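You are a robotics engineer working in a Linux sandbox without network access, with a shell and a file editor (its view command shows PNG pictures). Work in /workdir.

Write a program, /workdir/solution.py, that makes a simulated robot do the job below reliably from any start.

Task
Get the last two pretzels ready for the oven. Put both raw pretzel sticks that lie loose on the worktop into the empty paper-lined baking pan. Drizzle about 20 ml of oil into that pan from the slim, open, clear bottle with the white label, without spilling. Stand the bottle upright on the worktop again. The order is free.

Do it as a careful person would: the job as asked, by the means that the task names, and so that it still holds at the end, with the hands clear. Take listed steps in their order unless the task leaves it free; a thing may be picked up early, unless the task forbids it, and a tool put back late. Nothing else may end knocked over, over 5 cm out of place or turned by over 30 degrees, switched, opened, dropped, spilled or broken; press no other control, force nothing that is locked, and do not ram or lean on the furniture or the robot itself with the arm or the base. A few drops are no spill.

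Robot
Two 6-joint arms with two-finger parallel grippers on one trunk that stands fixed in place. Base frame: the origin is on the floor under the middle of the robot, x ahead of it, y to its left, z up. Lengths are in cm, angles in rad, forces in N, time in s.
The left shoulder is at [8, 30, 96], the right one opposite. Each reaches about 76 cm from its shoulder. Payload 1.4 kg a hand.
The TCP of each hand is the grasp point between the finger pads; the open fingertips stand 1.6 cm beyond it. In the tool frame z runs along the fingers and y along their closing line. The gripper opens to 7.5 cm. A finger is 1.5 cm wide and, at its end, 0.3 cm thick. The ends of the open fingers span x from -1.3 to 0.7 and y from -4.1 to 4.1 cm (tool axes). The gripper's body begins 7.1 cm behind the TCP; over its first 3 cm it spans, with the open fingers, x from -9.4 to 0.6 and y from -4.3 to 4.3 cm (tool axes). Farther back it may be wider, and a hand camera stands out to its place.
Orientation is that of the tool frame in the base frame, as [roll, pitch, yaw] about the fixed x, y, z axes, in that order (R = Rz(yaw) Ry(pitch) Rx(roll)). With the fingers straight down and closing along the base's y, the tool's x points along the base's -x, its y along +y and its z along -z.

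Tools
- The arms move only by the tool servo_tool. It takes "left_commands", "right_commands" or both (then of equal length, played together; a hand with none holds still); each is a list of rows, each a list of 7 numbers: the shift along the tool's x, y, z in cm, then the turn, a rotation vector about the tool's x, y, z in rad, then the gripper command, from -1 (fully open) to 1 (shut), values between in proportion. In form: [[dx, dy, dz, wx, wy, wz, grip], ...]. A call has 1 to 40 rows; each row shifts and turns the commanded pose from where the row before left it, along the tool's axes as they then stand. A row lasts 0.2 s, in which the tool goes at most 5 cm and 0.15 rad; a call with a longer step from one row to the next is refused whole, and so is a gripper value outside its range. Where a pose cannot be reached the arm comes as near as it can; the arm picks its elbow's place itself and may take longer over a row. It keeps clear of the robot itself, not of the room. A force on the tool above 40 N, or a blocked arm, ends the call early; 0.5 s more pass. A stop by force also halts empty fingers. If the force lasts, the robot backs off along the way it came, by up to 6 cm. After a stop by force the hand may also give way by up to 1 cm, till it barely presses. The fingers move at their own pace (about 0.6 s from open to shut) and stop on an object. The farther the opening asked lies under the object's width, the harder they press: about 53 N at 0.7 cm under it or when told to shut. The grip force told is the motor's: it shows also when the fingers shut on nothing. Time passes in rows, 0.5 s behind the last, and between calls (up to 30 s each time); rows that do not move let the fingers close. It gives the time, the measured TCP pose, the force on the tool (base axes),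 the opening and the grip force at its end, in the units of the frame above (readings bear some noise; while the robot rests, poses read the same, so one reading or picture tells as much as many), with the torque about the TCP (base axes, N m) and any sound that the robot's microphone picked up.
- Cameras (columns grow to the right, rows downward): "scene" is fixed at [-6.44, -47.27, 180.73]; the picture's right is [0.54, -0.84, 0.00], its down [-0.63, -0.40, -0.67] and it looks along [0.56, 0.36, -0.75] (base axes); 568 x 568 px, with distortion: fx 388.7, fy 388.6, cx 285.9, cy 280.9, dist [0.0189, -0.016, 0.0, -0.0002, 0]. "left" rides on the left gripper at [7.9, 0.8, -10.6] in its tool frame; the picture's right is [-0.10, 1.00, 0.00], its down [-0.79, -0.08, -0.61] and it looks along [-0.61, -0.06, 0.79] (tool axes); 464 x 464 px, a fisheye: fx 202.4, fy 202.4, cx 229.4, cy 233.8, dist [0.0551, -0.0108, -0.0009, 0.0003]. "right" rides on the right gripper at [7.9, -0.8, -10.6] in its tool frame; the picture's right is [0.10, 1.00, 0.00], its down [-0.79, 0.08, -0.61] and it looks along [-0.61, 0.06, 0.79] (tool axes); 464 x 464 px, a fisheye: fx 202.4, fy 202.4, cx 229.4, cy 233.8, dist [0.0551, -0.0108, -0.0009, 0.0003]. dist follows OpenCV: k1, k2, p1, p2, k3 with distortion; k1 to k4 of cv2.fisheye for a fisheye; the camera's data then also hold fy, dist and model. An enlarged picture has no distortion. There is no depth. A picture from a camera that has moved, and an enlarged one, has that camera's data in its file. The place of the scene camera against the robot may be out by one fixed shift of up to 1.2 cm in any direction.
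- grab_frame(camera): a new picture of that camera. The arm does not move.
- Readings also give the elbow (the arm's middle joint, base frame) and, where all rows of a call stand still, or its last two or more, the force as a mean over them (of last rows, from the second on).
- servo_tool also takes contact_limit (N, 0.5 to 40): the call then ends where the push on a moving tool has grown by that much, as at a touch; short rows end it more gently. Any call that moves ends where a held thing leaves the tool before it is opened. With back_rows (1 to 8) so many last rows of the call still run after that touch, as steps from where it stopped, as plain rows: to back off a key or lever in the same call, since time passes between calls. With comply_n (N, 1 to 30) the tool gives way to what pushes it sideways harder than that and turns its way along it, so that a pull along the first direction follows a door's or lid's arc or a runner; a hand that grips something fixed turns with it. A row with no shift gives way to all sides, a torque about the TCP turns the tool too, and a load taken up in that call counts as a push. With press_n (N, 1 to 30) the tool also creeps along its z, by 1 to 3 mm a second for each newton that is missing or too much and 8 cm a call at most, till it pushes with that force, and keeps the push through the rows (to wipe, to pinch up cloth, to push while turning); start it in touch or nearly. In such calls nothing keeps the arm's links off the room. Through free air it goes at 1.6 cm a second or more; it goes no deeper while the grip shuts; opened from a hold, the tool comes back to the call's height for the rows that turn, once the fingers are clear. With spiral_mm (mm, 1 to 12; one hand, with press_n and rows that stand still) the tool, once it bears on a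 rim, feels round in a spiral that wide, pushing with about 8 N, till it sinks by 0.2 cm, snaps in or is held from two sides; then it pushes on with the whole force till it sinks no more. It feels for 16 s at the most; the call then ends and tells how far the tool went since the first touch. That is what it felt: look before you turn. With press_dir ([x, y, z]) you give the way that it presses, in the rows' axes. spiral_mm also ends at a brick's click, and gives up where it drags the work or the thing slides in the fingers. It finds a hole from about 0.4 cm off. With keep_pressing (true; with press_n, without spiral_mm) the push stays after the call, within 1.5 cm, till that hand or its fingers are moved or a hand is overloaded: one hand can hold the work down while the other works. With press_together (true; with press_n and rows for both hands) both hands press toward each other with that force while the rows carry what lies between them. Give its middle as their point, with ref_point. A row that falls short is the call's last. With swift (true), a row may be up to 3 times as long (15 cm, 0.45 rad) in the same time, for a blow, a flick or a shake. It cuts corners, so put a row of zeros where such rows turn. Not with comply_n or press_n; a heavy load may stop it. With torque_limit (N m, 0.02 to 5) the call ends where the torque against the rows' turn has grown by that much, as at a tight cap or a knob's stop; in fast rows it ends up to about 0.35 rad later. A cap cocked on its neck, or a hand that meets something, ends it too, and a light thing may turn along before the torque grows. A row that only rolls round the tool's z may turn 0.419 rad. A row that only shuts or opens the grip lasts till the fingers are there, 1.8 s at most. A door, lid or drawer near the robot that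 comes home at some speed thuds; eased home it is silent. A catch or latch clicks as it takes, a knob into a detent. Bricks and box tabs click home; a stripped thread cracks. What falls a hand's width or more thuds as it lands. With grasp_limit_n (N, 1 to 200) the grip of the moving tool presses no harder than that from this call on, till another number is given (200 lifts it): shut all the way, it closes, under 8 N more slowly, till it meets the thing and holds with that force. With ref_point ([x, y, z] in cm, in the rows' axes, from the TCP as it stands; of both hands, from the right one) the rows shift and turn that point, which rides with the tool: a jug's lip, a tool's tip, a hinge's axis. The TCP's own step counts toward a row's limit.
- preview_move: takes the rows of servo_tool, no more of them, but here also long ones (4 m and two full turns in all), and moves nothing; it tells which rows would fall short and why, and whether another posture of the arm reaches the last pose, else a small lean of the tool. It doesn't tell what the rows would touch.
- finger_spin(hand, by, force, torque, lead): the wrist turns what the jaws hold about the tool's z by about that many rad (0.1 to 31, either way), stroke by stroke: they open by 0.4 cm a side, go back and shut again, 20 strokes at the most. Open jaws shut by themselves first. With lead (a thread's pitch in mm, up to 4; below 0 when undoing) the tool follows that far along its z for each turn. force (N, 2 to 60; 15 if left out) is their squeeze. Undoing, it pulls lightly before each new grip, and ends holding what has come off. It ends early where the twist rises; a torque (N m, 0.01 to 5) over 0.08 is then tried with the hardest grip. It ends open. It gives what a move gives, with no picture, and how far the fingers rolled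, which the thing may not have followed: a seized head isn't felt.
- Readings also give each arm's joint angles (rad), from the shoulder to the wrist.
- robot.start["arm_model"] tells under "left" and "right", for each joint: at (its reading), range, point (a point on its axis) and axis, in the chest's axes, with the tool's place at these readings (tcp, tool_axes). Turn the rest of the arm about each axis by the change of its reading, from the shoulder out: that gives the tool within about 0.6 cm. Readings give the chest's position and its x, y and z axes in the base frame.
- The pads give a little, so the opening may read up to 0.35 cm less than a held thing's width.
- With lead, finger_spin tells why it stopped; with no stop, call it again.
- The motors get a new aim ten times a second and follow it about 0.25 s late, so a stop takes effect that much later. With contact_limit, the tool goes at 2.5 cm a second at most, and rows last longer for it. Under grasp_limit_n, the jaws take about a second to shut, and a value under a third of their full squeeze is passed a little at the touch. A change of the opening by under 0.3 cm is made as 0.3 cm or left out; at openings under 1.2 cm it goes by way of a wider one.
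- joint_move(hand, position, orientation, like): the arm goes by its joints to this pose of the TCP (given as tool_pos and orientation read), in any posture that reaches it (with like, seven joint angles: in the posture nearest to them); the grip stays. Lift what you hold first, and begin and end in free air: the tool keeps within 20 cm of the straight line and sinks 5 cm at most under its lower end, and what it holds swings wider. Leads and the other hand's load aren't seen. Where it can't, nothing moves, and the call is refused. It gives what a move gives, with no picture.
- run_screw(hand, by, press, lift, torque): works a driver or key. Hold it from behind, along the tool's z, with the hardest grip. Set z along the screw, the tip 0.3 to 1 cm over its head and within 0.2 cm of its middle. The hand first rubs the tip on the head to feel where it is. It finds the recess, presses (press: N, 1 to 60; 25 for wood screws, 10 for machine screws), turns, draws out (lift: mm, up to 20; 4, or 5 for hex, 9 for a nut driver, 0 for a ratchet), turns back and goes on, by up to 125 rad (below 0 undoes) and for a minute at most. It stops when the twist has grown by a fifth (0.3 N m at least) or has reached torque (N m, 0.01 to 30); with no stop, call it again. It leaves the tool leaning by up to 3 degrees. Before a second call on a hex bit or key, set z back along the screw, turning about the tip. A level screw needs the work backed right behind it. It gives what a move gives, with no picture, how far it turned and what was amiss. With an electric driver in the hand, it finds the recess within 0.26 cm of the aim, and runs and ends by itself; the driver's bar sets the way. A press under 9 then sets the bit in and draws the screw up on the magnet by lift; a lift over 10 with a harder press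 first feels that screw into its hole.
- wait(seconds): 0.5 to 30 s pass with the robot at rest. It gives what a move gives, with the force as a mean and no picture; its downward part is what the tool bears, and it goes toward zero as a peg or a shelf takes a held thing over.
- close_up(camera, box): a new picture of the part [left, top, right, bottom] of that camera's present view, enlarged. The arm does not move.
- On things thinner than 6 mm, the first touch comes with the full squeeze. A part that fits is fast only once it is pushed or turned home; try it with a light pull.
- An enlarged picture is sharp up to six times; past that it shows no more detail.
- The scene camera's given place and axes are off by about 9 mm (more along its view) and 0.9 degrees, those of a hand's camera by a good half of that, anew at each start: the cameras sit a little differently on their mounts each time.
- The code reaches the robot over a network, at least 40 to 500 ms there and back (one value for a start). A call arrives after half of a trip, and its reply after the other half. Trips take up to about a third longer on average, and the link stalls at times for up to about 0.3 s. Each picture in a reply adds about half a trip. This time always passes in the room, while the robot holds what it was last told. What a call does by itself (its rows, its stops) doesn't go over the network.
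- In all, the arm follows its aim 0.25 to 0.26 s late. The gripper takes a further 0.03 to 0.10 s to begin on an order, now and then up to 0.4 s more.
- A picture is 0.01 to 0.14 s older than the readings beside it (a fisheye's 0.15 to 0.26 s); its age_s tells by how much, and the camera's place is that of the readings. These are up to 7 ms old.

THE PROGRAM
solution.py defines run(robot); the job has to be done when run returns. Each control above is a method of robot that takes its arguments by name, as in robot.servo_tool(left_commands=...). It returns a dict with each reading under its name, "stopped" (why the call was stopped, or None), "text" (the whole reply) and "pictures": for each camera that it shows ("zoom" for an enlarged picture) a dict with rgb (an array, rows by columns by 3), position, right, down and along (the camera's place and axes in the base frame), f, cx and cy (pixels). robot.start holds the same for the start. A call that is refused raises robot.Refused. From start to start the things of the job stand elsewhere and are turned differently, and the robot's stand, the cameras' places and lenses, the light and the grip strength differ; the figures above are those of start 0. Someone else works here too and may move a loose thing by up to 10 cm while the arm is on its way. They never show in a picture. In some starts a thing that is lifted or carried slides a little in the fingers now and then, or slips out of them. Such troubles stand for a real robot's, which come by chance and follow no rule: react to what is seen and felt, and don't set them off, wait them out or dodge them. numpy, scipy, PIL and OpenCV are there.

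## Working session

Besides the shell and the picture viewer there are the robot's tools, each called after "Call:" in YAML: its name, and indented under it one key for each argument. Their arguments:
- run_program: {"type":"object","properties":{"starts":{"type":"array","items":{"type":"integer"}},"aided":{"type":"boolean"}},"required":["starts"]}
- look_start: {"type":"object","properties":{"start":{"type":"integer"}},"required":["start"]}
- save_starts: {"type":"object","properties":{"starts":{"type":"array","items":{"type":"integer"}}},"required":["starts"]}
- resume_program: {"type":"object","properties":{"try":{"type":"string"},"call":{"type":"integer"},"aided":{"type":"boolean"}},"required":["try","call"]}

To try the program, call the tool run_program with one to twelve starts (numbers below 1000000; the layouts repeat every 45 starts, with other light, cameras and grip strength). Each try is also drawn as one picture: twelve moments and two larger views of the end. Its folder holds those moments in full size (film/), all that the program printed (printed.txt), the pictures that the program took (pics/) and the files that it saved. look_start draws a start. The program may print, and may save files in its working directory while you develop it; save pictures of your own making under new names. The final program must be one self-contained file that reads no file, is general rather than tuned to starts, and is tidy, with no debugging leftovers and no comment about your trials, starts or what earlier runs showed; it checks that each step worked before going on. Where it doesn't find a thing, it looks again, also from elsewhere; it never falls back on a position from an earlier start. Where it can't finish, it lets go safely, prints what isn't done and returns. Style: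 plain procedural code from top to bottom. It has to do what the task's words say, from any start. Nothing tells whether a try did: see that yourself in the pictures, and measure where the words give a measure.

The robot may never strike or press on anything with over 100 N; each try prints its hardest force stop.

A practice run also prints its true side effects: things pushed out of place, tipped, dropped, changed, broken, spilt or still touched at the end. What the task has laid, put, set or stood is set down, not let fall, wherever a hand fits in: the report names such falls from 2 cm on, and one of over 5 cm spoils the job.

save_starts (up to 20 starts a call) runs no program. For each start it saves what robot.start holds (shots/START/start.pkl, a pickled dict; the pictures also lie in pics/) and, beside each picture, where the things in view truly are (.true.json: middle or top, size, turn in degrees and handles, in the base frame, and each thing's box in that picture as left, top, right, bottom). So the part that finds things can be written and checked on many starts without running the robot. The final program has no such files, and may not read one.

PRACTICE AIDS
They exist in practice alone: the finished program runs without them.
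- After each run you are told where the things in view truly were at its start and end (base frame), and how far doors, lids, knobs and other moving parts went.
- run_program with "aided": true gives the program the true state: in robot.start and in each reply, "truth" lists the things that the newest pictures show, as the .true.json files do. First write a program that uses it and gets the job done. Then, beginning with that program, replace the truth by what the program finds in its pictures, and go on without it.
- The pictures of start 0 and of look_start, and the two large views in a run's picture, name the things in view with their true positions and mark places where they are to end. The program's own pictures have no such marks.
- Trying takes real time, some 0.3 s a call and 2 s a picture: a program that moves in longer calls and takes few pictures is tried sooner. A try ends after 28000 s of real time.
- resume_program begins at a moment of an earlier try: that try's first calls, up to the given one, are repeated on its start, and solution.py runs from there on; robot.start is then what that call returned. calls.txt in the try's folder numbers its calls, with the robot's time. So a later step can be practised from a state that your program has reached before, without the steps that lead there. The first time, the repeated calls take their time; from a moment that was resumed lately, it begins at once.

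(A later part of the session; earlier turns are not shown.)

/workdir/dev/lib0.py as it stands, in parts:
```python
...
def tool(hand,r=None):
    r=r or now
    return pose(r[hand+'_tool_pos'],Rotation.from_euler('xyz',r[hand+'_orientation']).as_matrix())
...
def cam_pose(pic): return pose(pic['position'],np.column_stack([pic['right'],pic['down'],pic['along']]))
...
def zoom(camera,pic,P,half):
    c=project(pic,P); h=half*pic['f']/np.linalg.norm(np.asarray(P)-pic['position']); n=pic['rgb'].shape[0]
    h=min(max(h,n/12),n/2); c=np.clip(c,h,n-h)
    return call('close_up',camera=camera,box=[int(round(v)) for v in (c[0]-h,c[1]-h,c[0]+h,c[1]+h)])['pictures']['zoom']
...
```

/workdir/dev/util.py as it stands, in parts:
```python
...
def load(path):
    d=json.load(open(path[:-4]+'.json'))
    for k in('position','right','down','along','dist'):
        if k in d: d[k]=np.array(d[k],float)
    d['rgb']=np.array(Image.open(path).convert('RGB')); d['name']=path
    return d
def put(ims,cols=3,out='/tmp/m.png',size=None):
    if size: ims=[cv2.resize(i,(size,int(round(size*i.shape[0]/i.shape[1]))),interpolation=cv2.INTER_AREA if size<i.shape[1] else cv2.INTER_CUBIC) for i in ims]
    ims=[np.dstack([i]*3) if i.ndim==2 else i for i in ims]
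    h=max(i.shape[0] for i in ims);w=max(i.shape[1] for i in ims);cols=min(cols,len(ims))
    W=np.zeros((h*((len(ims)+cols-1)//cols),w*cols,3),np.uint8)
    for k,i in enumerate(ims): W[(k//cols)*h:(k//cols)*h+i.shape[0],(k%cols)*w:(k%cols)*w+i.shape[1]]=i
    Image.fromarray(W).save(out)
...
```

```bash
cd /workdir; cat dev/vis0.py; cat dev/util.py; cat dev/t6.py; nproc; free -g
```

```text
RADIUS,LABEL_LOW,LABEL_HIGH,HEIGHT=3.12,1.75,10.4,20.7
def norm(v): return v/np.linalg.norm(v,axis=-1,keepdims=True)
def logs(pic,blur):
    return cv2.GaussianBlur(np.log(pic['rgb'].astype(np.float32)+12),(0,0),blur)
def yellow(c): return (c[...,0]+c[...,1])/2-c[...,2]
def sample(pic,image,P):
    """image values at world points, and whether they are in free view"""
    uv=project(pic,P).astype(np.float32); n=image.shape[0]
    d=(P-pic['position'])@np.column_stack([pic['down'],pic['along']])
    seen=(uv>1).all(-1)&(uv<n-2).all(-1)&(d[...,1]>0)
    if n==464 or pic.get('hand'):
        seen&=(d[...,0]<-0.10*d[...,1])&(d[...,1]>0.45*np.linalg.norm(P-pic['position'],axis=-1))
    return cv2.remap(image,uv[...,0],uv[...,1],cv2.INTER_LINEAR),seen
def search(score,mean,spread,rounds=8,n=300,seed=0):
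    rng=np.random.default_rng(seed); mean=np.array(mean,float); C=np.diag(np.square(spread))
    for _ in range(rounds):
        X=rng.multivariate_normal(mean,C,n); X[0]=mean; s=score(X)
        E=X[np.argsort(-s)[:n//10]]; D=E-mean; mean=E.mean(0); C=0.25*C+0.75*(0.5*D.T@D/len(D)+0.5*np.cov(E.T))
    return mean,float(score(mean[None])[0])
def frames(pic,base,axis):
    v=pic['position']-base; v=v-axis*(v*axis).sum(-1,keepdims=True); D=np.linalg.norm(v,axis=-1,keepdims=True)
    near=v/D; return near,np.cross(axis,near),D
def bottle_terms(pic,c,base,axis,gap):
    near,side,D=frames(pic,base,axis); wide=1/np.sqrt(1-np.minimum(RADIUS/D,.7)**2)
    def at(n,s,z,k=1.):
        n,s,z=[np.asarray(a,float)[None,:,None] for a in np.broadcast_arrays(n,s,z)]
        return sample(pic,c,base[:,None]+near[:,None]*n+(side*k)[:,None]*s+axis[:,None]*z)
    def step(a,b,f,full):
        ok=a[1]&b[1]; v=np.clip(f(a[0]-b[0])/full,-1,1)
        return (v*ok).sum(1)/np.maximum(ok.sum(1),ok.shape[1]/2)
    ph=np.linspace(-1.15,1.15,15); n,s=np.cos(ph),np.sin(ph); R=RADIUS
    z=np.tile(np.linspace(2,10.1,14),2); pm=np.repeat([-1,1],14)
    bright=lambda d:d.mean(-1); differ=lambda d:np.abs(d).max(-1); white=lambda d:d[...,2]
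    return dict(
      low=step(at(R*n,R*s,LABEL_LOW+gap),at(R*n,R*s,LABEL_LOW-gap),white,0.35),
      high=step(at(R*n,R*s,LABEL_HIGH-gap),at(R*n,R*s,LABEL_HIGH+gap),bright,0.15),
      sides=step(at(0,pm*(R-gap),z,wide),at(0,pm*(R+gap),z,wide),differ,0.2),
      foot=step(at(2.6*n,2.6*s,0.15+gap),at(2.6*n,2.6*s,0.15-gap),yellow,0.3))
def fit_bottle(pic,base,axis,spread,lean,weights=dict(low=1,high=.5,sides=1.5,foot=.5),gaps=(0.4,0.15,0.06)):
    near,side,_=frames(pic,base,axis); v=norm(base-pic['position']); B=np.array([v,side,np.cross(v,side)])
    px=pic['f']/np.linalg.norm(base-pic['position'])
    def placed(X):
        a=norm(axis+X[:,3:4]*near+X[:,4:5]*side); return base+X[:,:3]@B+3*(axis-a),a
    x=np.zeros(5); sp=np.array([spread,spread,spread,lean,lean])
    for gap in gaps:
        gap=max(gap,1.0/px); c=logs(pic,max(0.6,0.5*gap*px))
        def score(X):
            t=bottle_terms(pic,c,*placed(X),gap)
            return sum(w*t[k] for k,w in weights.items())/sum(weights.values())-0.004*((X[:,3:]/lean)**2).sum(1)
        x,s=search(score,x,sp); sp=np.array([2*gap,gap/2,gap/2,.04,.02])
    b,a=placed(x[None]); return b[0],a[0],s
def draw_bottle(pic,base,axis,im=None,k=1):
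    im=pic['rgb'].copy() if im is None else im; near,side,D=frames(pic,base,axis); w=1/np.sqrt(1-(RADIUS/D)**2)
    ph=np.linspace(-1.4,1.4,30)[:,None]
    for z,r in((LABEL_LOW,RADIUS),(LABEL_HIGH,RADIUS),(0.15,2.6)): poly(im,project(pic,base+z*axis+r*(near*np.cos(ph)+side*np.sin(ph))),k=k)
    zz=np.linspace(0.6,20.7,40)[:,None]; rr=np.interp(zz,[0,13,18.8,21],[RADIUS,RADIUS,1.17,1.17])
    for sg in(-1,1): poly(im,project(pic,base+zz*axis+sg*rr*w*side),(0,255,0),k=k)
    return im
INNER=([0.15,0.7,12.9,18.8,20.7],[2.4,2.87,2.87,0.95,0.95])
def held_volume(tilt,level):
    z=np.linspace(INNER[0][0],HEIGHT,300); r=np.interp(z,*INNER)
    s=np.clip((level-z*np.cos(tilt))/(r*np.sin(tilt)),-1,1)
    return float(np.trapezoid(r*r*(np.arccos(-s)+s*np.sqrt(1-s*s)),z))
def oil_rays(pic,base,axis):
    v,u=np.mgrid[0:464:2,0:464:2]; uv=np.c_[u.ravel(),v.ravel()].astype(float); d=rays(pic,uv); o=pic['position']-base
    dz,oz=d@axis,o@axis; dr,orr=d-dz[:,None]*axis,o-oz*axis
    a,b=(dr*dr).sum(1),dr@orr
    def cut(r):
        q=b*b-a*(orr@orr-r*r); w=np.sqrt(np.maximum(q,0)); return q>0,(-b-w)/a,(-b+w)/a
    _,t,_=cut(RADIUS); hit=cut(2.6)[0]; _,t0,t1=cut(INNER[1][1])
    keep=hit&(oz+t*dz<LABEL_LOW-0.12)&(oz+t0*dz>0.7)
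    t1=np.minimum(t1,np.where(dz<0,(INNER[0][0]-oz)/np.minimum(dz,-1e-6),99))
    y=yellow(logs(pic,1.0)); y=y[v.ravel(),u.ravel()]
    return uv[keep],o+t0[keep,None]*d[keep],o+t1[keep,None]*d[keep],y[keep]
def oil_level(R,up,cut=0.3):
    uv,A,B,y=R; m=np.minimum(A@up,B@up); i=np.argsort(m); s=np.cumsum(np.clip((y[i]-cut)/0.15,-1,1)); k=s.argmax()
    return m[i][k],(s[k]-s[-1]/2)*2/len(s)
import json,numpy as np,cv2,pickle,glob,os
from PIL import Image
def load(path):
    d=json.load(open(path[:-4]+'.json'))
    for k in('position','right','down','along','dist'):
        if k in d: d[k]=np.array(d[k],float)
    d['rgb']=np.array(Image.open(path).convert('RGB')); d['name']=path
    return d
def put(ims,cols=3,out='/tmp/m.png',size=None):
    if size: ims=[cv2.resize(i,(size,int(round(size*i.shape[0]/i.shape[1]))),interpolation=cv2.INTER_AREA if size<i.shape[1] else cv2.INTER_CUBIC) for i in ims]
    ims=[np.dstack([i]*3) if i.ndim==2 else i for i in ims]
    h=max(i.shape[0] for i in ims);w=max(i.shape[1] for i in ims);cols=min(cols,len(ims))
    W=np.zeros((h*((len(ims)+cols-1)//cols),w*cols,3),np.uint8)
    for k,i in enumerate(ims): W[(k//cols)*h:(k//cols)*h+i.shape[0],(k%cols)*w:(k%cols)*w+i.shape[1]]=i
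    Image.fromarray(W).save(out)
def things(s):
    T={};st=[]
    for cam in('scene','left','right'):
      for o in json.load(open(f'/workdir/shots/{s}/pics/000_{cam}.true.json'))['things']:
        if o['name']=='pretzel stick':
            if o['centre'] not in [x['centre'] for x in st]: st.append(o)
        else: T[o['name']]=o
    T['sticks']=st
    return T
def poly(im,uv,col=(255,0,255),closed=False,k=1,th=1):
    cv2.polylines(im,[np.round(((np.asarray(uv)+.5)*k-.5)*8).astype(np.int32)],closed,col,th,cv2.LINE_AA,3)
import sys; sys.path.insert(0,'dev')
from lib0 import *; from util import *
exec(open('dev/vis0.py').read())
L=pickle.load(open('runs/007_start0/log.pkl','rb'))
Ts=[];
for n,kw,r in L:
    if 'time_s' in r: T=tool('right',r)
    if n=='close_up': Ts.append((T,truth('oil bottle',r)[0]['tilt']))
fs=sorted(glob.glob('runs/007_start0/pics/*zoom.png')); ims=[]
R0=Ts[0][0]; ax=R0[:3,:3].T@UP; bs=-8*ax
for f,(T,tt) in zip(fs,Ts):
    p=load(f); t0=time.time()
    b,a,s=fit_bottle(p,T[:3,3]+T[:3,:3]@bs,T[:3,:3]@ax,0.8,0.05,dict(low=1,sides=1.5))
    R=oil_rays(p,b,a); lev,q=oil_level(R,UP); tilt=np.arccos(a[2])
    print(f[-12:],tt,(T[:3,:3].T@(b-T[:3,3])).round(2),(T[:3,:3].T@a).round(3),'%.2f'%s,'tilt %.1f level %.2f q %.2f V %.1f'%(np.degrees(tilt),lev,q,held_volume(tilt,lev)),'%.1fs'%(time.time()-t0))
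    im=draw_bottle(p,b,a); m=np.minimum(R[1]@UP,R[2]@UP); e=R[0][np.abs(m-lev)<0.02].astype(int); im[e[:,1],e[:,0]]=(255,0,0); ims.append(im)
put(ims[3:],4)
2
               total        used        free      shared  buff/cache   available
Mem:               3           0           3           0           0           3
Swap:              0           0           0
```

```bash
cd /workdir; cat dev/e4.py; cat dev/e1.py
```

```text
TOP=91.8
rad=np.radians
def body(hand,T,q):
    S,E,J,W=fk(hand,q,True)
    local=[[7.9,0.8*SIDE[hand],-10.6]]+[[x,y,z] for x in(-9.4,0.6) for y in(-4.3,4.3) for z in(-7.1,-10.1)]+[[-4.4,0,-12]]
    back=fk(hand,[*q[:5],0])[:3,0]
    P=np.vstack([np.array(local)@T[:3,:3].T+T[:3,3],[W,W-6*back,J,(2*J+E)/3,(J+2*E)/3,E]])
    return P,np.array([1.8]+[0.4]*8+[3.6,4.5,4,4.5,3.5,3.5,5])
def room(hand,T,W):
    q=ik(hand,T)
    if q is None: return -9,-9
    P,r=body(hand,T,q)
    l=np.abs((P-W['pan'][:3,3])@W['pan'][:3,:2])-[20.5,14]
    gap=(P[:,2]-r-np.where((l<r[:,None]+2).all(1),TOP+3,TOP)).min()
    if W.get('bottle') is not None:
        P=np.vstack([P,T[:3,3]]); r=np.r_[r,4.5]
        b=W['bottle']+np.outer(np.clip(P[:,2]-TOP,0,19),UP)
        gap=min(gap,(np.linalg.norm(P-b,axis=1)-r-5).min())
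    return min((q-LOW).min(),(HIGH-q).min()),gap
def fits(hand,poses,W,m=0.1,g=1.):
    for T in poses:
        a,b=room(hand,T,W)
        if a<m or b<g: return False
    return True
def lifted(T,h): return pose(T[:3,3]+h*UP,T[:3,:3])
def pinch(p,a,lean,cant):
    R=rot(heading(a)*cant)@aim(a,np.pi/2-lean)
    tips=np.array([[x,y,1.6] for x in(-1.3,0.7) for y in(-2.2,2.2)])@R.T
    h=-tips[:,2].min()
    c=np.array([p[0],p[1],TOP+1.2]); s=(TOP+h-c[2])/R[2,2]
    return pose(c+s*R[:,2],R)
def plan_stick(p,a,W,placed):
    opts=sorted(((c/14)**2+(l/(60 if l>0 else 35))**2,h,f,l,c) for h in SIDE for f in(0,np.pi) for l in range(-25,46,5) for c in range(-28,29,4))
    pan=W['pan']
    for cost,h,f,l,c in opts:
        G=pinch(p,a+f,rad(l),rad(c))
        if not fits(h,[G,lifted(G,7)],W,0.15): continue
        yaw=np.arctan2(pan[1,0],pan[0,0]); spots=[]
        for k in range(8):
            b=yaw+k*np.pi/4; e=np.abs(heading(b-yaw)[:2])*7.5+1.5
            for u in np.arange(-12,12.1,1.5):
                for v in np.arange(-7.5,7.6,1.5):
                    edge=(np.array([17.5,12])-e-np.abs([u,v])).min()
                    if edge<2.5: continue
                    s=pan[:3,3]+pan[:3,:2]@[u,v]; pts=s+np.outer(np.linspace(-7.5,7.5,7),heading(b))
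                    if any(np.linalg.norm((pts[:,None]-o[None])[...,:2],axis=2).min()<6.5 for o in placed): continue
                    for c2 in range(-24,25,8):
                        spots.append((np.linalg.norm(s[:2]-p[:2])/10+(k%2)*1.5+(c2/20)**2+0.5*(1-np.cos(b-a-f))-0.3*min(edge,4),s,b,c2,pts))
        spots.sort(key=lambda x:x[0])
        for _,s,b,c2,pts in spots:
            D=lifted(pinch(s,b,rad(l),rad(c2)),0.4)
            if fits(h,[D,lifted(D,7)],W,0.15) and fits(h,line(lifted(G,7),lifted(D,7)),W):
                print('plan',h,f,l,c,'->',s.round(1),np.degrees(b).round(),c2); return h,G,D,pts
def survey(h): return pose([28,24*SIDE[h],124],aim(-rad(8)*SIDE[h],rad(45)))
def width(w): return float(1-2*w/7.5)
def state(h,tag): print(tag,now['time_s'],np.round(now[h+'_tool_pos'],2),now[h+'_wrist_force'],now[h+'_opening'],now[h+'_gripper_force'])
def run(robot):
    begin(robot)
    try: main(robot)
    finally: save()
def main(robot):
    t0=time.time()
    S=robot.start
    b=np.array(truth('oil bottle')[0]['centre']); b[2]=TOP
    pan=truth('baking pan')[0]; W={'pan':pose([*pan['centre'][:2],TOP],rot(UP*rad(pan['yaw']+90))),'bottle':b}
    sticks=truth('pretzel stick')
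    paths={}
    for h in SIDE:
        T=tool(h); v=T[:3,3]-[6,30*SIDE[h],0]; az=np.arctan2(v[1],v[0])
        A=pose([6,30*SIDE[h],0]+20*heading(az)+105*UP,aim(az,rad(72)))
        B=pose([6,30*SIDE[h],0]+20*heading(az)+119*UP,aim(az,rad(50)))
        paths[h]=line(T,A,4,.12)+line(A,B,4,.12)+arc(h,B,survey(h))
    follow(paths)
    for h in SIDE: print(err(h,survey(h))); frame(h)
    scene=frame('scene')
    placed=[]
    for st in sticks:
        k=np.array(st['corners']); dd=k[:,None,:2]-k[None,:,:2]; L=np.linalg.norm(dd,axis=2); i,j=np.unravel_index(L.argmax(),L.shape)
        a=np.arctan2(dd[i,j,1],dd[i,j,0]); p=np.array(st['centre'])
        h,G,D,pts=plan_stick(p,a,W,placed)
        grip[h]=width(6.2)
        follow({h:arc(h,tool(h),lifted(G,7))}); frame(h)
        cur=min(truth('pretzel stick',LOG[-1][2]),key=lambda t:np.linalg.norm(np.array(t['centre'])-p)); print('stick now',cur['centre'],p)
        if np.linalg.norm(np.array(cur['centre'])-p)>1: print('MOVED'); continue
        go(h,lifted(G,3.5)); frame(h); print(err(h,lifted(G,3.5)))
        go(h,lifted(G,1.0),settle=0,step=1); grip[h]=width(4.2); follow({h:[tool(h)]},grasp_limit_n=4); state(h,'low'); print('nominal',G[:3,3].round(2))
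        T=tool(h); r=follow({h:[lifted(T,-0.25*k) for k in range(1,10)]},contact_limit=6); state(h,'touch')
        Z=tool(h)[2,3]-G[2,3]
        follow({h:[lifted(tool(h),0.2)]}); state(h,'eased')
        grip[h]=1; follow({h:[tool(h)]*8},grasp_limit_n=4); state(h,'shut'); frame(h)
        go(h,lifted(G,7),settle=0,step=1.5); state(h,'lifted'); frame(h); print(truth('pretzel stick',LOG[-1][2])); zoom('scene',scene,tool(h)[:3,3],18)
        go(h,lifted(D,7),settle=0,step=2.5); frame(h)
        go(h,lifted(D,Z+1.0),settle=0,step=1.5); state(h,'over'); print('nominal',D[:3,3].round(2))
        T=tool(h); r=follow({h:[lifted(T,-0.25*k) for k in range(1,9)]},contact_limit=4); state(h,'touch')
        follow({h:[lifted(tool(h),0.3)]})
        grip[h]=width(5); follow({h:[tool(h)]*2}); go(h,lifted(D,7),settle=0); frame(h); print(truth('pretzel stick',LOG[-1][2]))
        placed.append(pts); grip[h]=-1
        follow({h:arc(h,tool(h),survey(h))})
    for h in SIDE: frame(h)
    frame('scene')
    az=np.arctan2(b[1]+30,b[0]-6); h='right'
    G=pose(b+8*UP,aim(az,rad(20)))
    for back,up in((13,6),(7,0)):
        T=pose(G[:3,3]-back*heading(az)+up*UP,G[:3,:3]); print(room(h,T,W))
        if margin(h,T)<0.05 or np.hypot(b[1]+30,b[0]-6)<42: break
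        follow({h:arc(h,tool(h),T)}); p=frame(h); zoom(h,p,b+8*UP,11)
    print('real',time.time()-t0)
def look_pose(hand,target,dist,pitch,az=None):
    v=np.asarray(target,float)-[6,30*SIDE[hand],96]
    R=aim(np.arctan2(v[1],v[0]) if az is None else az,pitch)
    return pose(np.asarray(target)-dist*R[:,2]-R@[7.9,0,-10.6],R)
def run(robot):
    begin(robot)
    try: main(robot)
    finally: save()
def main(robot):
    scene=robot.start['pictures']['scene']
    b=np.array(truth('oil bottle')[0]['centre']); b[2]=91.8
    pan=np.array(truth('baking pan')[0]['centre'])
    up={h:tool(h) for h in SIDE}
    for h in SIDE:
        T=tool(h); 
        up[h]=pose([min(T[0,3],30),T[1,3],103],T[:3,:3])
    follow({h:line(tool(h),up[h]) for h in SIDE})
    az=np.arctan2(b[1]+30,b[0]-6)
    G=pose(b+8*UP,aim(az,np.radians(20)))
    pre=pose(G[:3,3]-11*heading(az),G[:3,:3])
    high=pose(G[:3,3]-20*heading(az)+10*UP,aim(az,np.radians(30)))
    spot=np.array([pan[0]-2,pan[1]+3,92.])
    LK=look_pose('left',spot,42,np.radians(35))
    print('margins',margin('right',G),margin('right',pre),margin('right',high),margin('left',LK),LK[:3,3])
    follow({'right':arc('right',tool('right'),high),'left':arc('left',tool('left'),LK)})
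    print(err('right',high),err('left',LK))
    p=frame('right'); zoom('right',p,b+10*UP,13)
    frame('scene'); lp=frame('left')
    go('right',pre,settle=0); print(err('right',pre)); go('right',pre,settle=0); print(err('right',pre))
    p=frame('right'); zoom('right',p,b+10*UP,13)
    zoom('scene',scene,b+10*UP,25)
    mid=pose(G[:3,3]-5*heading(az),G[:3,:3])
    go('right',mid); p=frame('right')
    go('right',G,step=1); print(err('right',G)); p=frame('right')
    grip['right']=1
    r=follow({'right':[tool('right')]*7},grasp_limit_n=30); print(r['right_opening'],r['right_gripper_force'],truth('oil bottle'),r['right_wrist_force'])
    p=frame('right');zoom('scene',scene,b+10*UP,25)
    G=tool('right'); M=np.linalg.inv(pose(b+20.7*UP,rot(UP*az)))@G
    r=go('right',pose(G[:3,3]+5*UP,G[:3,:3]),step=1.5); r=call('wait',seconds=1); print(r['right_mean force'],r['right_moment']); frame('scene');print(truth('oil bottle',LOG[-1][2]))
    a=np.radians(-10); d=heading(a+np.radians(70))
    def P(t):
        t=np.radians(t); Rt=rot(np.cross(UP,d)*t)
        lip=spot.copy(); lip[2]=98.5+20.7*max(np.cos(t),0)+1.7*np.sin(t)
        lip-=d*12*np.cos(t)**2
        return pose(lip-Rt@d*1.4,Rt@rot(UP*a))@M
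    print([round(margin('right',P(t)),2) for t in range(0,111,10)])
    go('right',P(0),step=2)
    follow({'right':[P(66*s) for s in ease(24)]})
    for t in range(68,96,2):
        r=follow({'right':[P(t)]}); 
        r=follow({'right':[P(t)]})
        zoom('left',lp,spot+4*UP,14); tr=truth('oil bottle',LOG[-1][2]); zoom('scene',scene,spot+3*UP,18)
        print(t,r['time_s'],err('right',P(t)),tr,r['right_wrist_force'],r['right_moment'])
        if t in (80,88): frame('right')
    follow({'right':[P(94*(1-s)) for s in ease(24)]})
    go('right',pose(G[:3,3]+5*UP,G[:3,:3]),step=2)
    r=go('right',pose(G[:3,3]-0.3*UP,G[:3,:3]),step=1,settle=0); print(r['right_wrist_force'],err('right',G))
    grip['right']=-1
    follow({'right':[tool('right')]*4}); go('right',pre)
    zoom('left',lp,spot+4*UP,20); zoom('scene',scene,spot+3*UP,25)
```

```bash
cd /workdir; python dev/t6.py; ls runs/007_start0/pics; cat runs/007_start0/calls.txt | head -60
```

```text
035_zoom.png 1 [6.2  0.22 2.47] [-0.934  0.015 -0.358] 0.93 tilt 1.9 level 1.07 q 0.72 V 21.6 0.6s
037_zoom.png 14 [6.25 0.26 2.54] [-0.938  0.014 -0.347] 0.91 tilt 15.2 level 1.79 q 0.71 V 41.8 0.5s
040_zoom.png 30 [6.24 0.25 2.51] [-0.934  0.013 -0.356] 0.92 tilt 30.3 level 0.81 q 0.67 V 21.1 0.5s
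042_zoom.png 30 [6.26 0.24 2.49] [-0.937  0.015 -0.35 ] 0.92 tilt 30.6 level 0.80 q 0.67 V 20.8 0.6s
044_zoom.png 45 [6.15 0.32 2.62] [-0.925  0.01  -0.379] 0.83 tilt 44.8 level 0.85 q 0.72 V 31.0 0.4s
047_zoom.png 60 [6.13 0.06 3.61] [-0.947  0.019 -0.321] 0.76 tilt 61.2 level 0.79 q 0.87 V 50.2 0.5s
049_zoom.png 60 [ 6.02 -0.01  3.66] [-0.931  0.045 -0.362] 0.76 tilt 61.7 level 0.81 q 0.90 V 52.0 0.4s
051_zoom.png 70 [6.18 0.28 2.61] [-0.928  0.014 -0.373] 0.78 tilt 70.5 level 0.26 q 0.84 V 51.7 0.4s
054_zoom.png 80 [5.95 0.03 3.74] [-0.926  0.036 -0.376] 0.77 tilt 81.4 level -0.93 q 0.91 V 38.4 0.3s
056_zoom.png 86 [ 5.87 -0.04  4.42] [-0.936  0.039 -0.351] 0.75 tilt 87.7 level -1.77 q 0.91 V 30.5 0.3s
035_zoom.json
035_zoom.png
037_zoom.json
037_zoom.png
040_zoom.json
040_zoom.png
042_zoom.json
042_zoom.png
044_zoom.json
044_zoom.png
047_zoom.json
047_zoom.png
049_zoom.json
049_zoom.png
051_zoom.json
051_zoom.png
054_zoom.json
054_zoom.png
056_zoom.json
056_zoom.png
1 2.3 s servo_tool
2 7.1 s servo_tool
3 7.3 s grab_frame
4 7.5 s close_up
5 7.8 s grab_frame
6 8.0 s grab_frame
7 10.5 s servo_tool
8 11.4 s servo_tool
9 11.5 s grab_frame
10 11.7 s close_up
11 11.9 s close_up
12 13.5 s servo_tool
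13 14.3 s servo_tool
14 14.5 s grab_frame
15 16.8 s servo_tool
16 17.7 s servo_tool
17 17.8 s grab_frame
18 20.6 s servo_tool
19 20.7 s grab_frame
20 20.9 s close_up
21 22.9 s servo_tool
22 23.9 s servo_tool
23 25.6 s wait
24 25.7 s grab_frame
25 30.4 s servo_tool
26 31.3 s servo_tool
27 32.5 s wait
28 33.3 s servo_tool
29 33.5 s close_up
30 35.2 s servo_tool
31 35.4 s close_up
32 37.1 s servo_tool
33 37.3 s close_up
34 39.0 s wait
35 39.1 s close_up
36 40.9 s servo_tool
37 41.0 s close_up
38 42.8 s servo_tool
39 42.9 s close_up
40 44.6 s wait
41 44.8 s close_up
42 46.3 s servo_tool
43 46.5 s close_up
44 48.0 s servo_tool
45 48.2 s close_up
46 49.3 s servo_tool
47 49.5 s close_up
```

View /tmp/m.png

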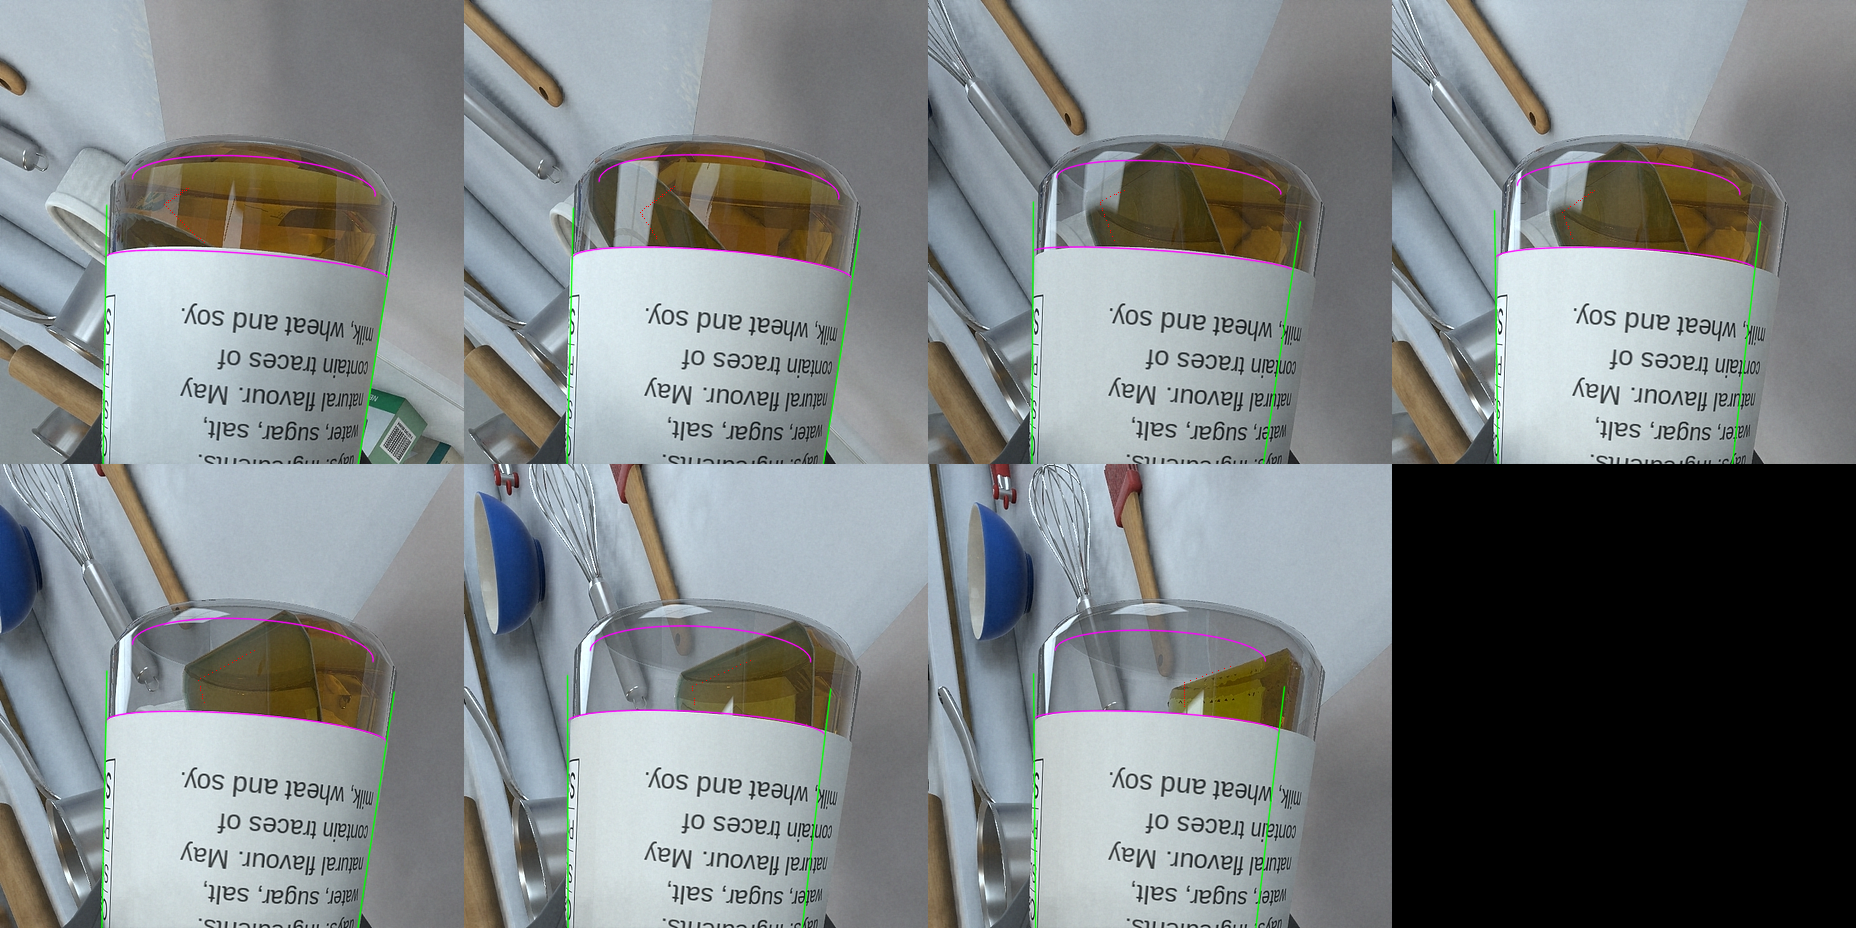

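```bash
cd /workdir; cat > /tmp/a.py <<'E'
import sys; sys.path.insert(0,'dev')
from util import *
ims=[]
for n in ('035','044','047','051','054','056'):
    p=load(f'runs/007_start0/pics/{n}_zoom.png'); ims.append(cv2.resize(p['rgb'][120:300,90:410],None,fx=2.8,fy=2.8,interpolation=cv2.INTER_CUBIC))
put(ims,2)
E
python /tmp/a.py; cat shots/0/pics/000_scene.true.json | python -c "
import json,sys
d=json.load(sys.stdin)
for t in d['things']:
    if t['name'] in('oil bottle','baking pan','pretzel stick') or 'paper' in t['name']: print(t)
print([k for k in d])"
```

```text
{'name': 'pretzel stick', 'centre': [49.2, 5.9, 92.8], 'corners': [[51.2, -1.0, 92.3], [47.8, 14.1, 92.8], [46.8, 13.0, 92.3], [49.3, -1.6, 92.1]], 'top_z': 94.3, 'box': [209, 278, 260, 302]}
{'name': 'baking pan', 'centre': [58.0, -24.7, 92.7], 'size': [27.5, 38.5, 1.9], 'yaw': 0.0, 'tilt': 0, 'foot_top_z': [91.8, 93.7], 'box': [258, 257, 427, 386]}
{'name': 'pretzel stick', 'centre': [58.7, 3.7, 92.9], 'corners': [[59.5, -3.6, 92.9], [59.5, 10.7, 92.6], [58.0, 11.6, 92.6], [58.2, -3.1, 92.0]], 'top_z': 94.3, 'box': [237, 260, 281, 284]}
{'name': 'oil bottle', 'centre': [56.6, -57.0, 102.1], 'size': [6.4, 6.1, 20.7], 'yaw': 109.0, 'tilt': 0, 'foot_top_z': [91.8, 112.5], 'box': [443, 325, 494, 389]}
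['time_s', 'things']
```

View /tmp/m.png

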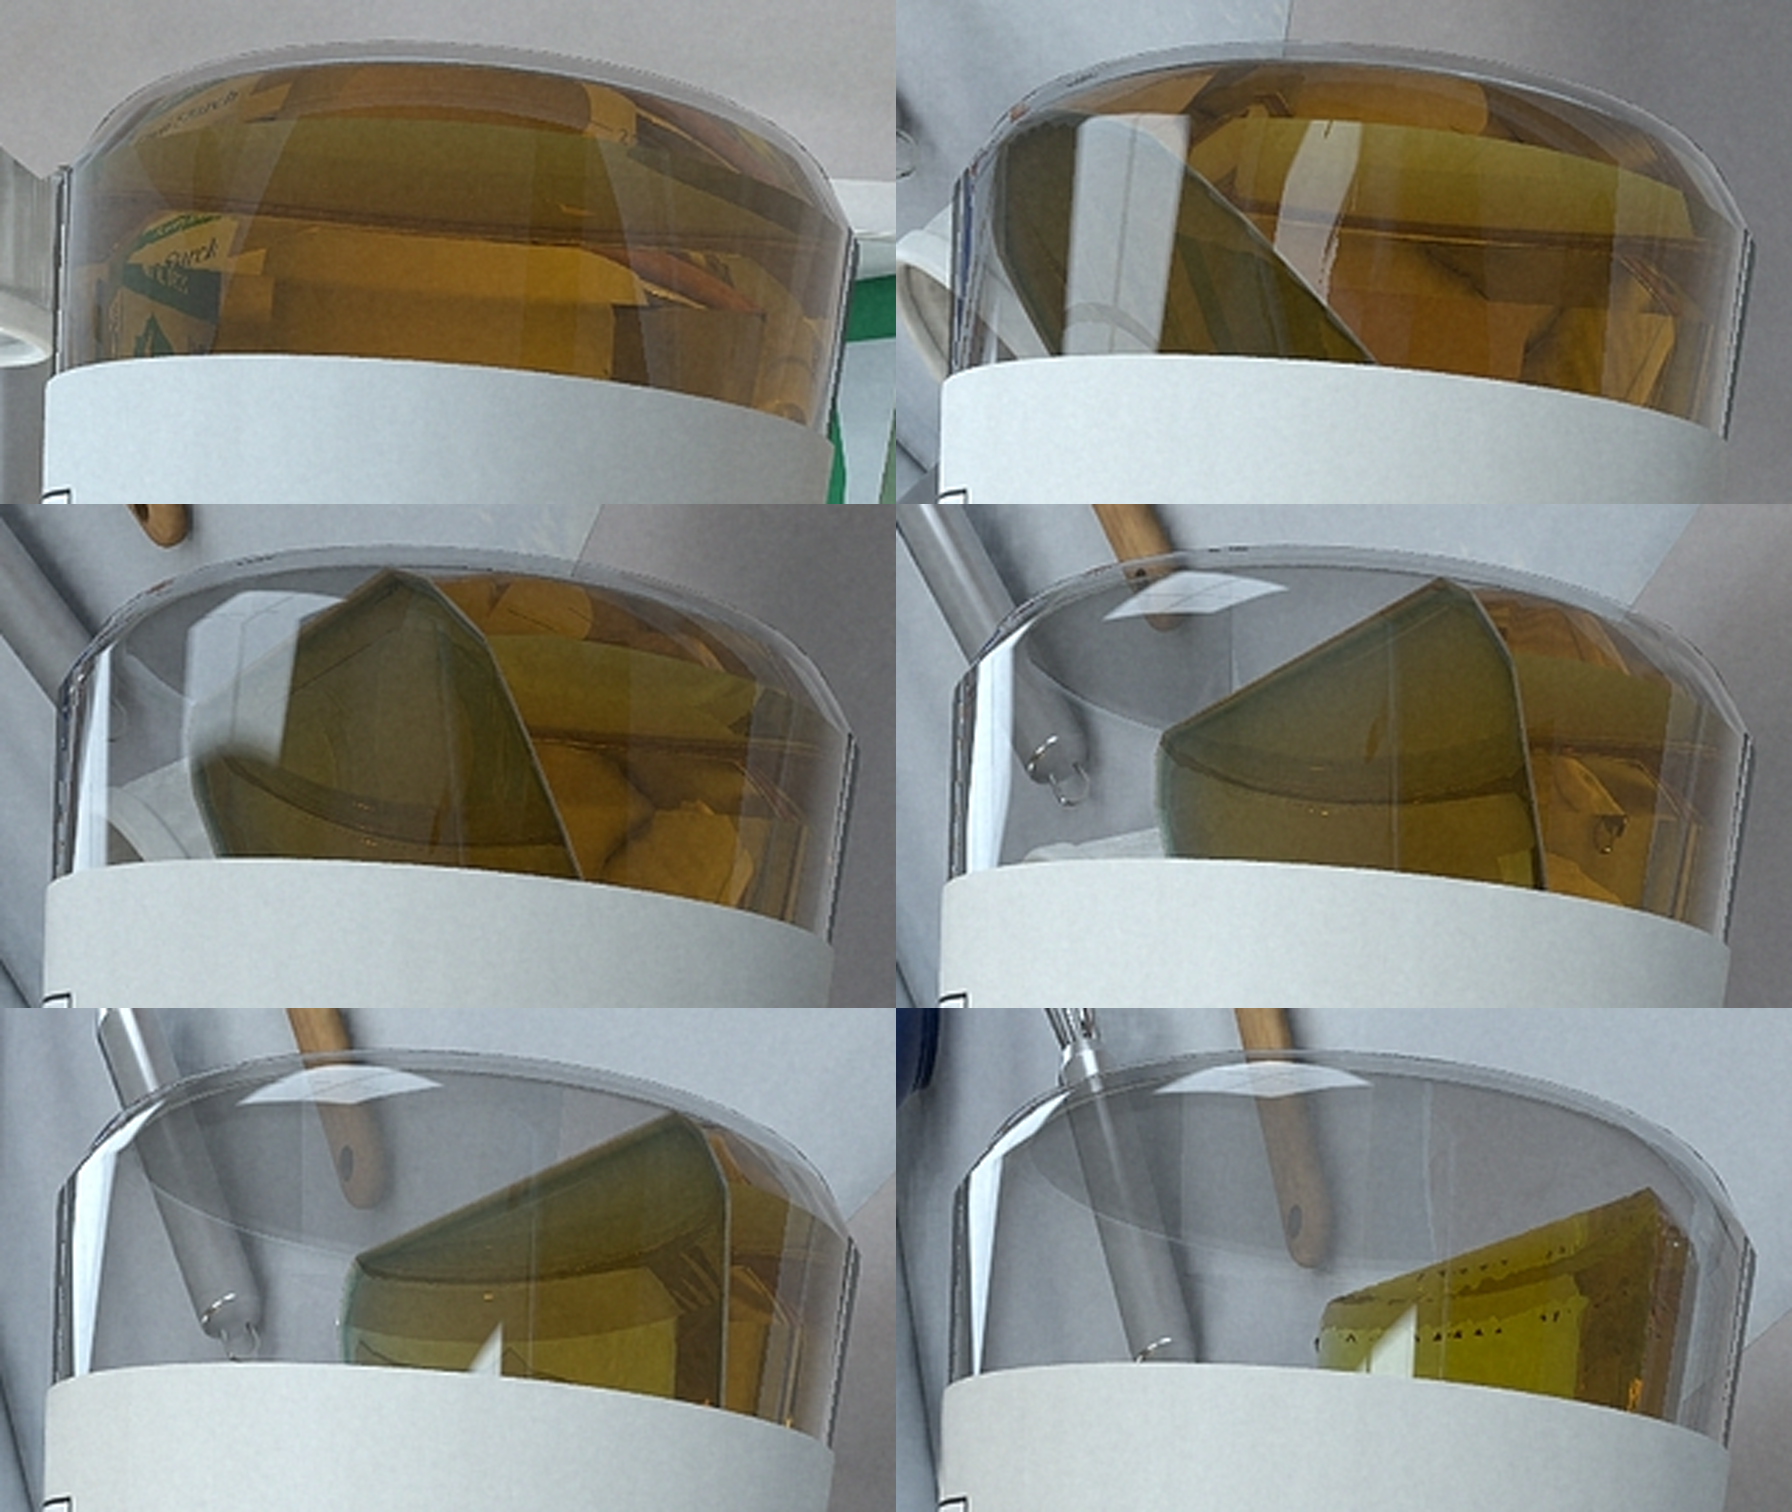

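```bash
cd /workdir; cat > dev/t7.py <<'E'
import sys; sys.path.insert(0,'dev')
from lib0 import *; from util import *
exec(open('dev/vis0.py').read())
from scipy.optimize import least_squares
L=pickle.load(open('runs/007_start0/log.pkl','rb'))
Ts=[];
for n,kw,r in L:
    if 'time_s' in r: T=tool('right',r)
    if n=='close_up': Ts.append(T)
fs=sorted(glob.glob('runs/007_start0/pics/*zoom.png')); P={os.path.basename(f)[:3]:(load(f),T) for f,T in zip(fs,Ts)}
for k,(p,T) in P.items(): print(k,(np.linalg.inv(T)@cam_pose(p))[:3].round(3).ravel(),p['f'],p['cx'],p['cy'])
p,T=P['054']
im=cv2.resize(p['rgb'][125:295,95:255],None,fx=6,fy=6,interpolation=cv2.INTER_CUBIC)
im2=cv2.resize(p['rgb'][125:295,245:405],None,fx=6,fy=6,interpolation=cv2.INTER_CUBIC)
put([im,im2],2)
E
python dev/t7.py
```

```text
035 [  0.096  -0.787  -0.609   7.978   0.995   0.076   0.059  -0.847  -0.
  -0.612   0.791 -10.695] 530.4 212.1 486.8
037 [ 9.6000e-02 -7.8800e-01 -6.0800e-01  7.9850e+00  9.9500e-01  7.6000e-02
  6.0000e-02 -8.2000e-01 -1.0000e-03 -6.1100e-01  7.9100e-01 -1.0679e+01] 530.4 212.1 486.8
040 [ 9.6000e-02 -7.8700e-01 -6.0900e-01  8.0260e+00  9.9500e-01  7.5000e-02
  6.0000e-02 -8.2800e-01 -1.0000e-03 -6.1200e-01  7.9100e-01 -1.0664e+01] 530.4 212.1 486.8
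042 [ 9.6000e-02 -7.8700e-01 -6.0900e-01  8.0330e+00  9.9500e-01  7.5000e-02
  6.0000e-02 -8.4400e-01 -1.0000e-03 -6.1200e-01  7.9100e-01 -1.0682e+01] 530.4 212.1 486.8
044 [ 9.6000e-02 -7.8800e-01 -6.0800e-01  7.9920e+00  9.9500e-01  7.5000e-02
  6.0000e-02 -7.9200e-01 -1.0000e-03 -6.1100e-01  7.9100e-01 -1.0683e+01] 530.4 212.1 486.8
047 [  0.096  -0.788  -0.609   8.024   0.995   0.076   0.058  -0.789  -0.
  -0.612   0.791 -10.642] 530.4 212.1 486.8
049 [ 9.6000e-02 -7.8800e-01 -6.0900e-01  8.0330e+00  9.9500e-01  7.5000e-02
  6.0000e-02 -8.0000e-01 -2.0000e-03 -6.1200e-01  7.9100e-01 -1.0642e+01] 530.4 212.1 486.8
051 [ 9.700e-02 -7.870e-01 -6.090e-01  8.011e+00  9.950e-01  7.600e-02
  6.000e-02 -7.850e-01 -1.000e-03 -6.120e-01  7.910e-01 -1.066e+01] 530.4 212.1 486.8
054 [ 9.7000e-02 -7.8800e-01 -6.0800e-01  8.0260e+00  9.9500e-01  7.5000e-02
  6.2000e-02 -7.9400e-01 -3.0000e-03 -6.1200e-01  7.9100e-01 -1.0671e+01] 530.4 212.1 486.8
056 [ 9.7000e-02 -7.8700e-01 -6.0900e-01  8.0310e+00  9.9500e-01  7.5000e-02
  6.1000e-02 -7.7900e-01 -2.0000e-03 -6.1200e-01  7.9100e-01 -1.0661e+01] 530.4 212.1 486.8
```

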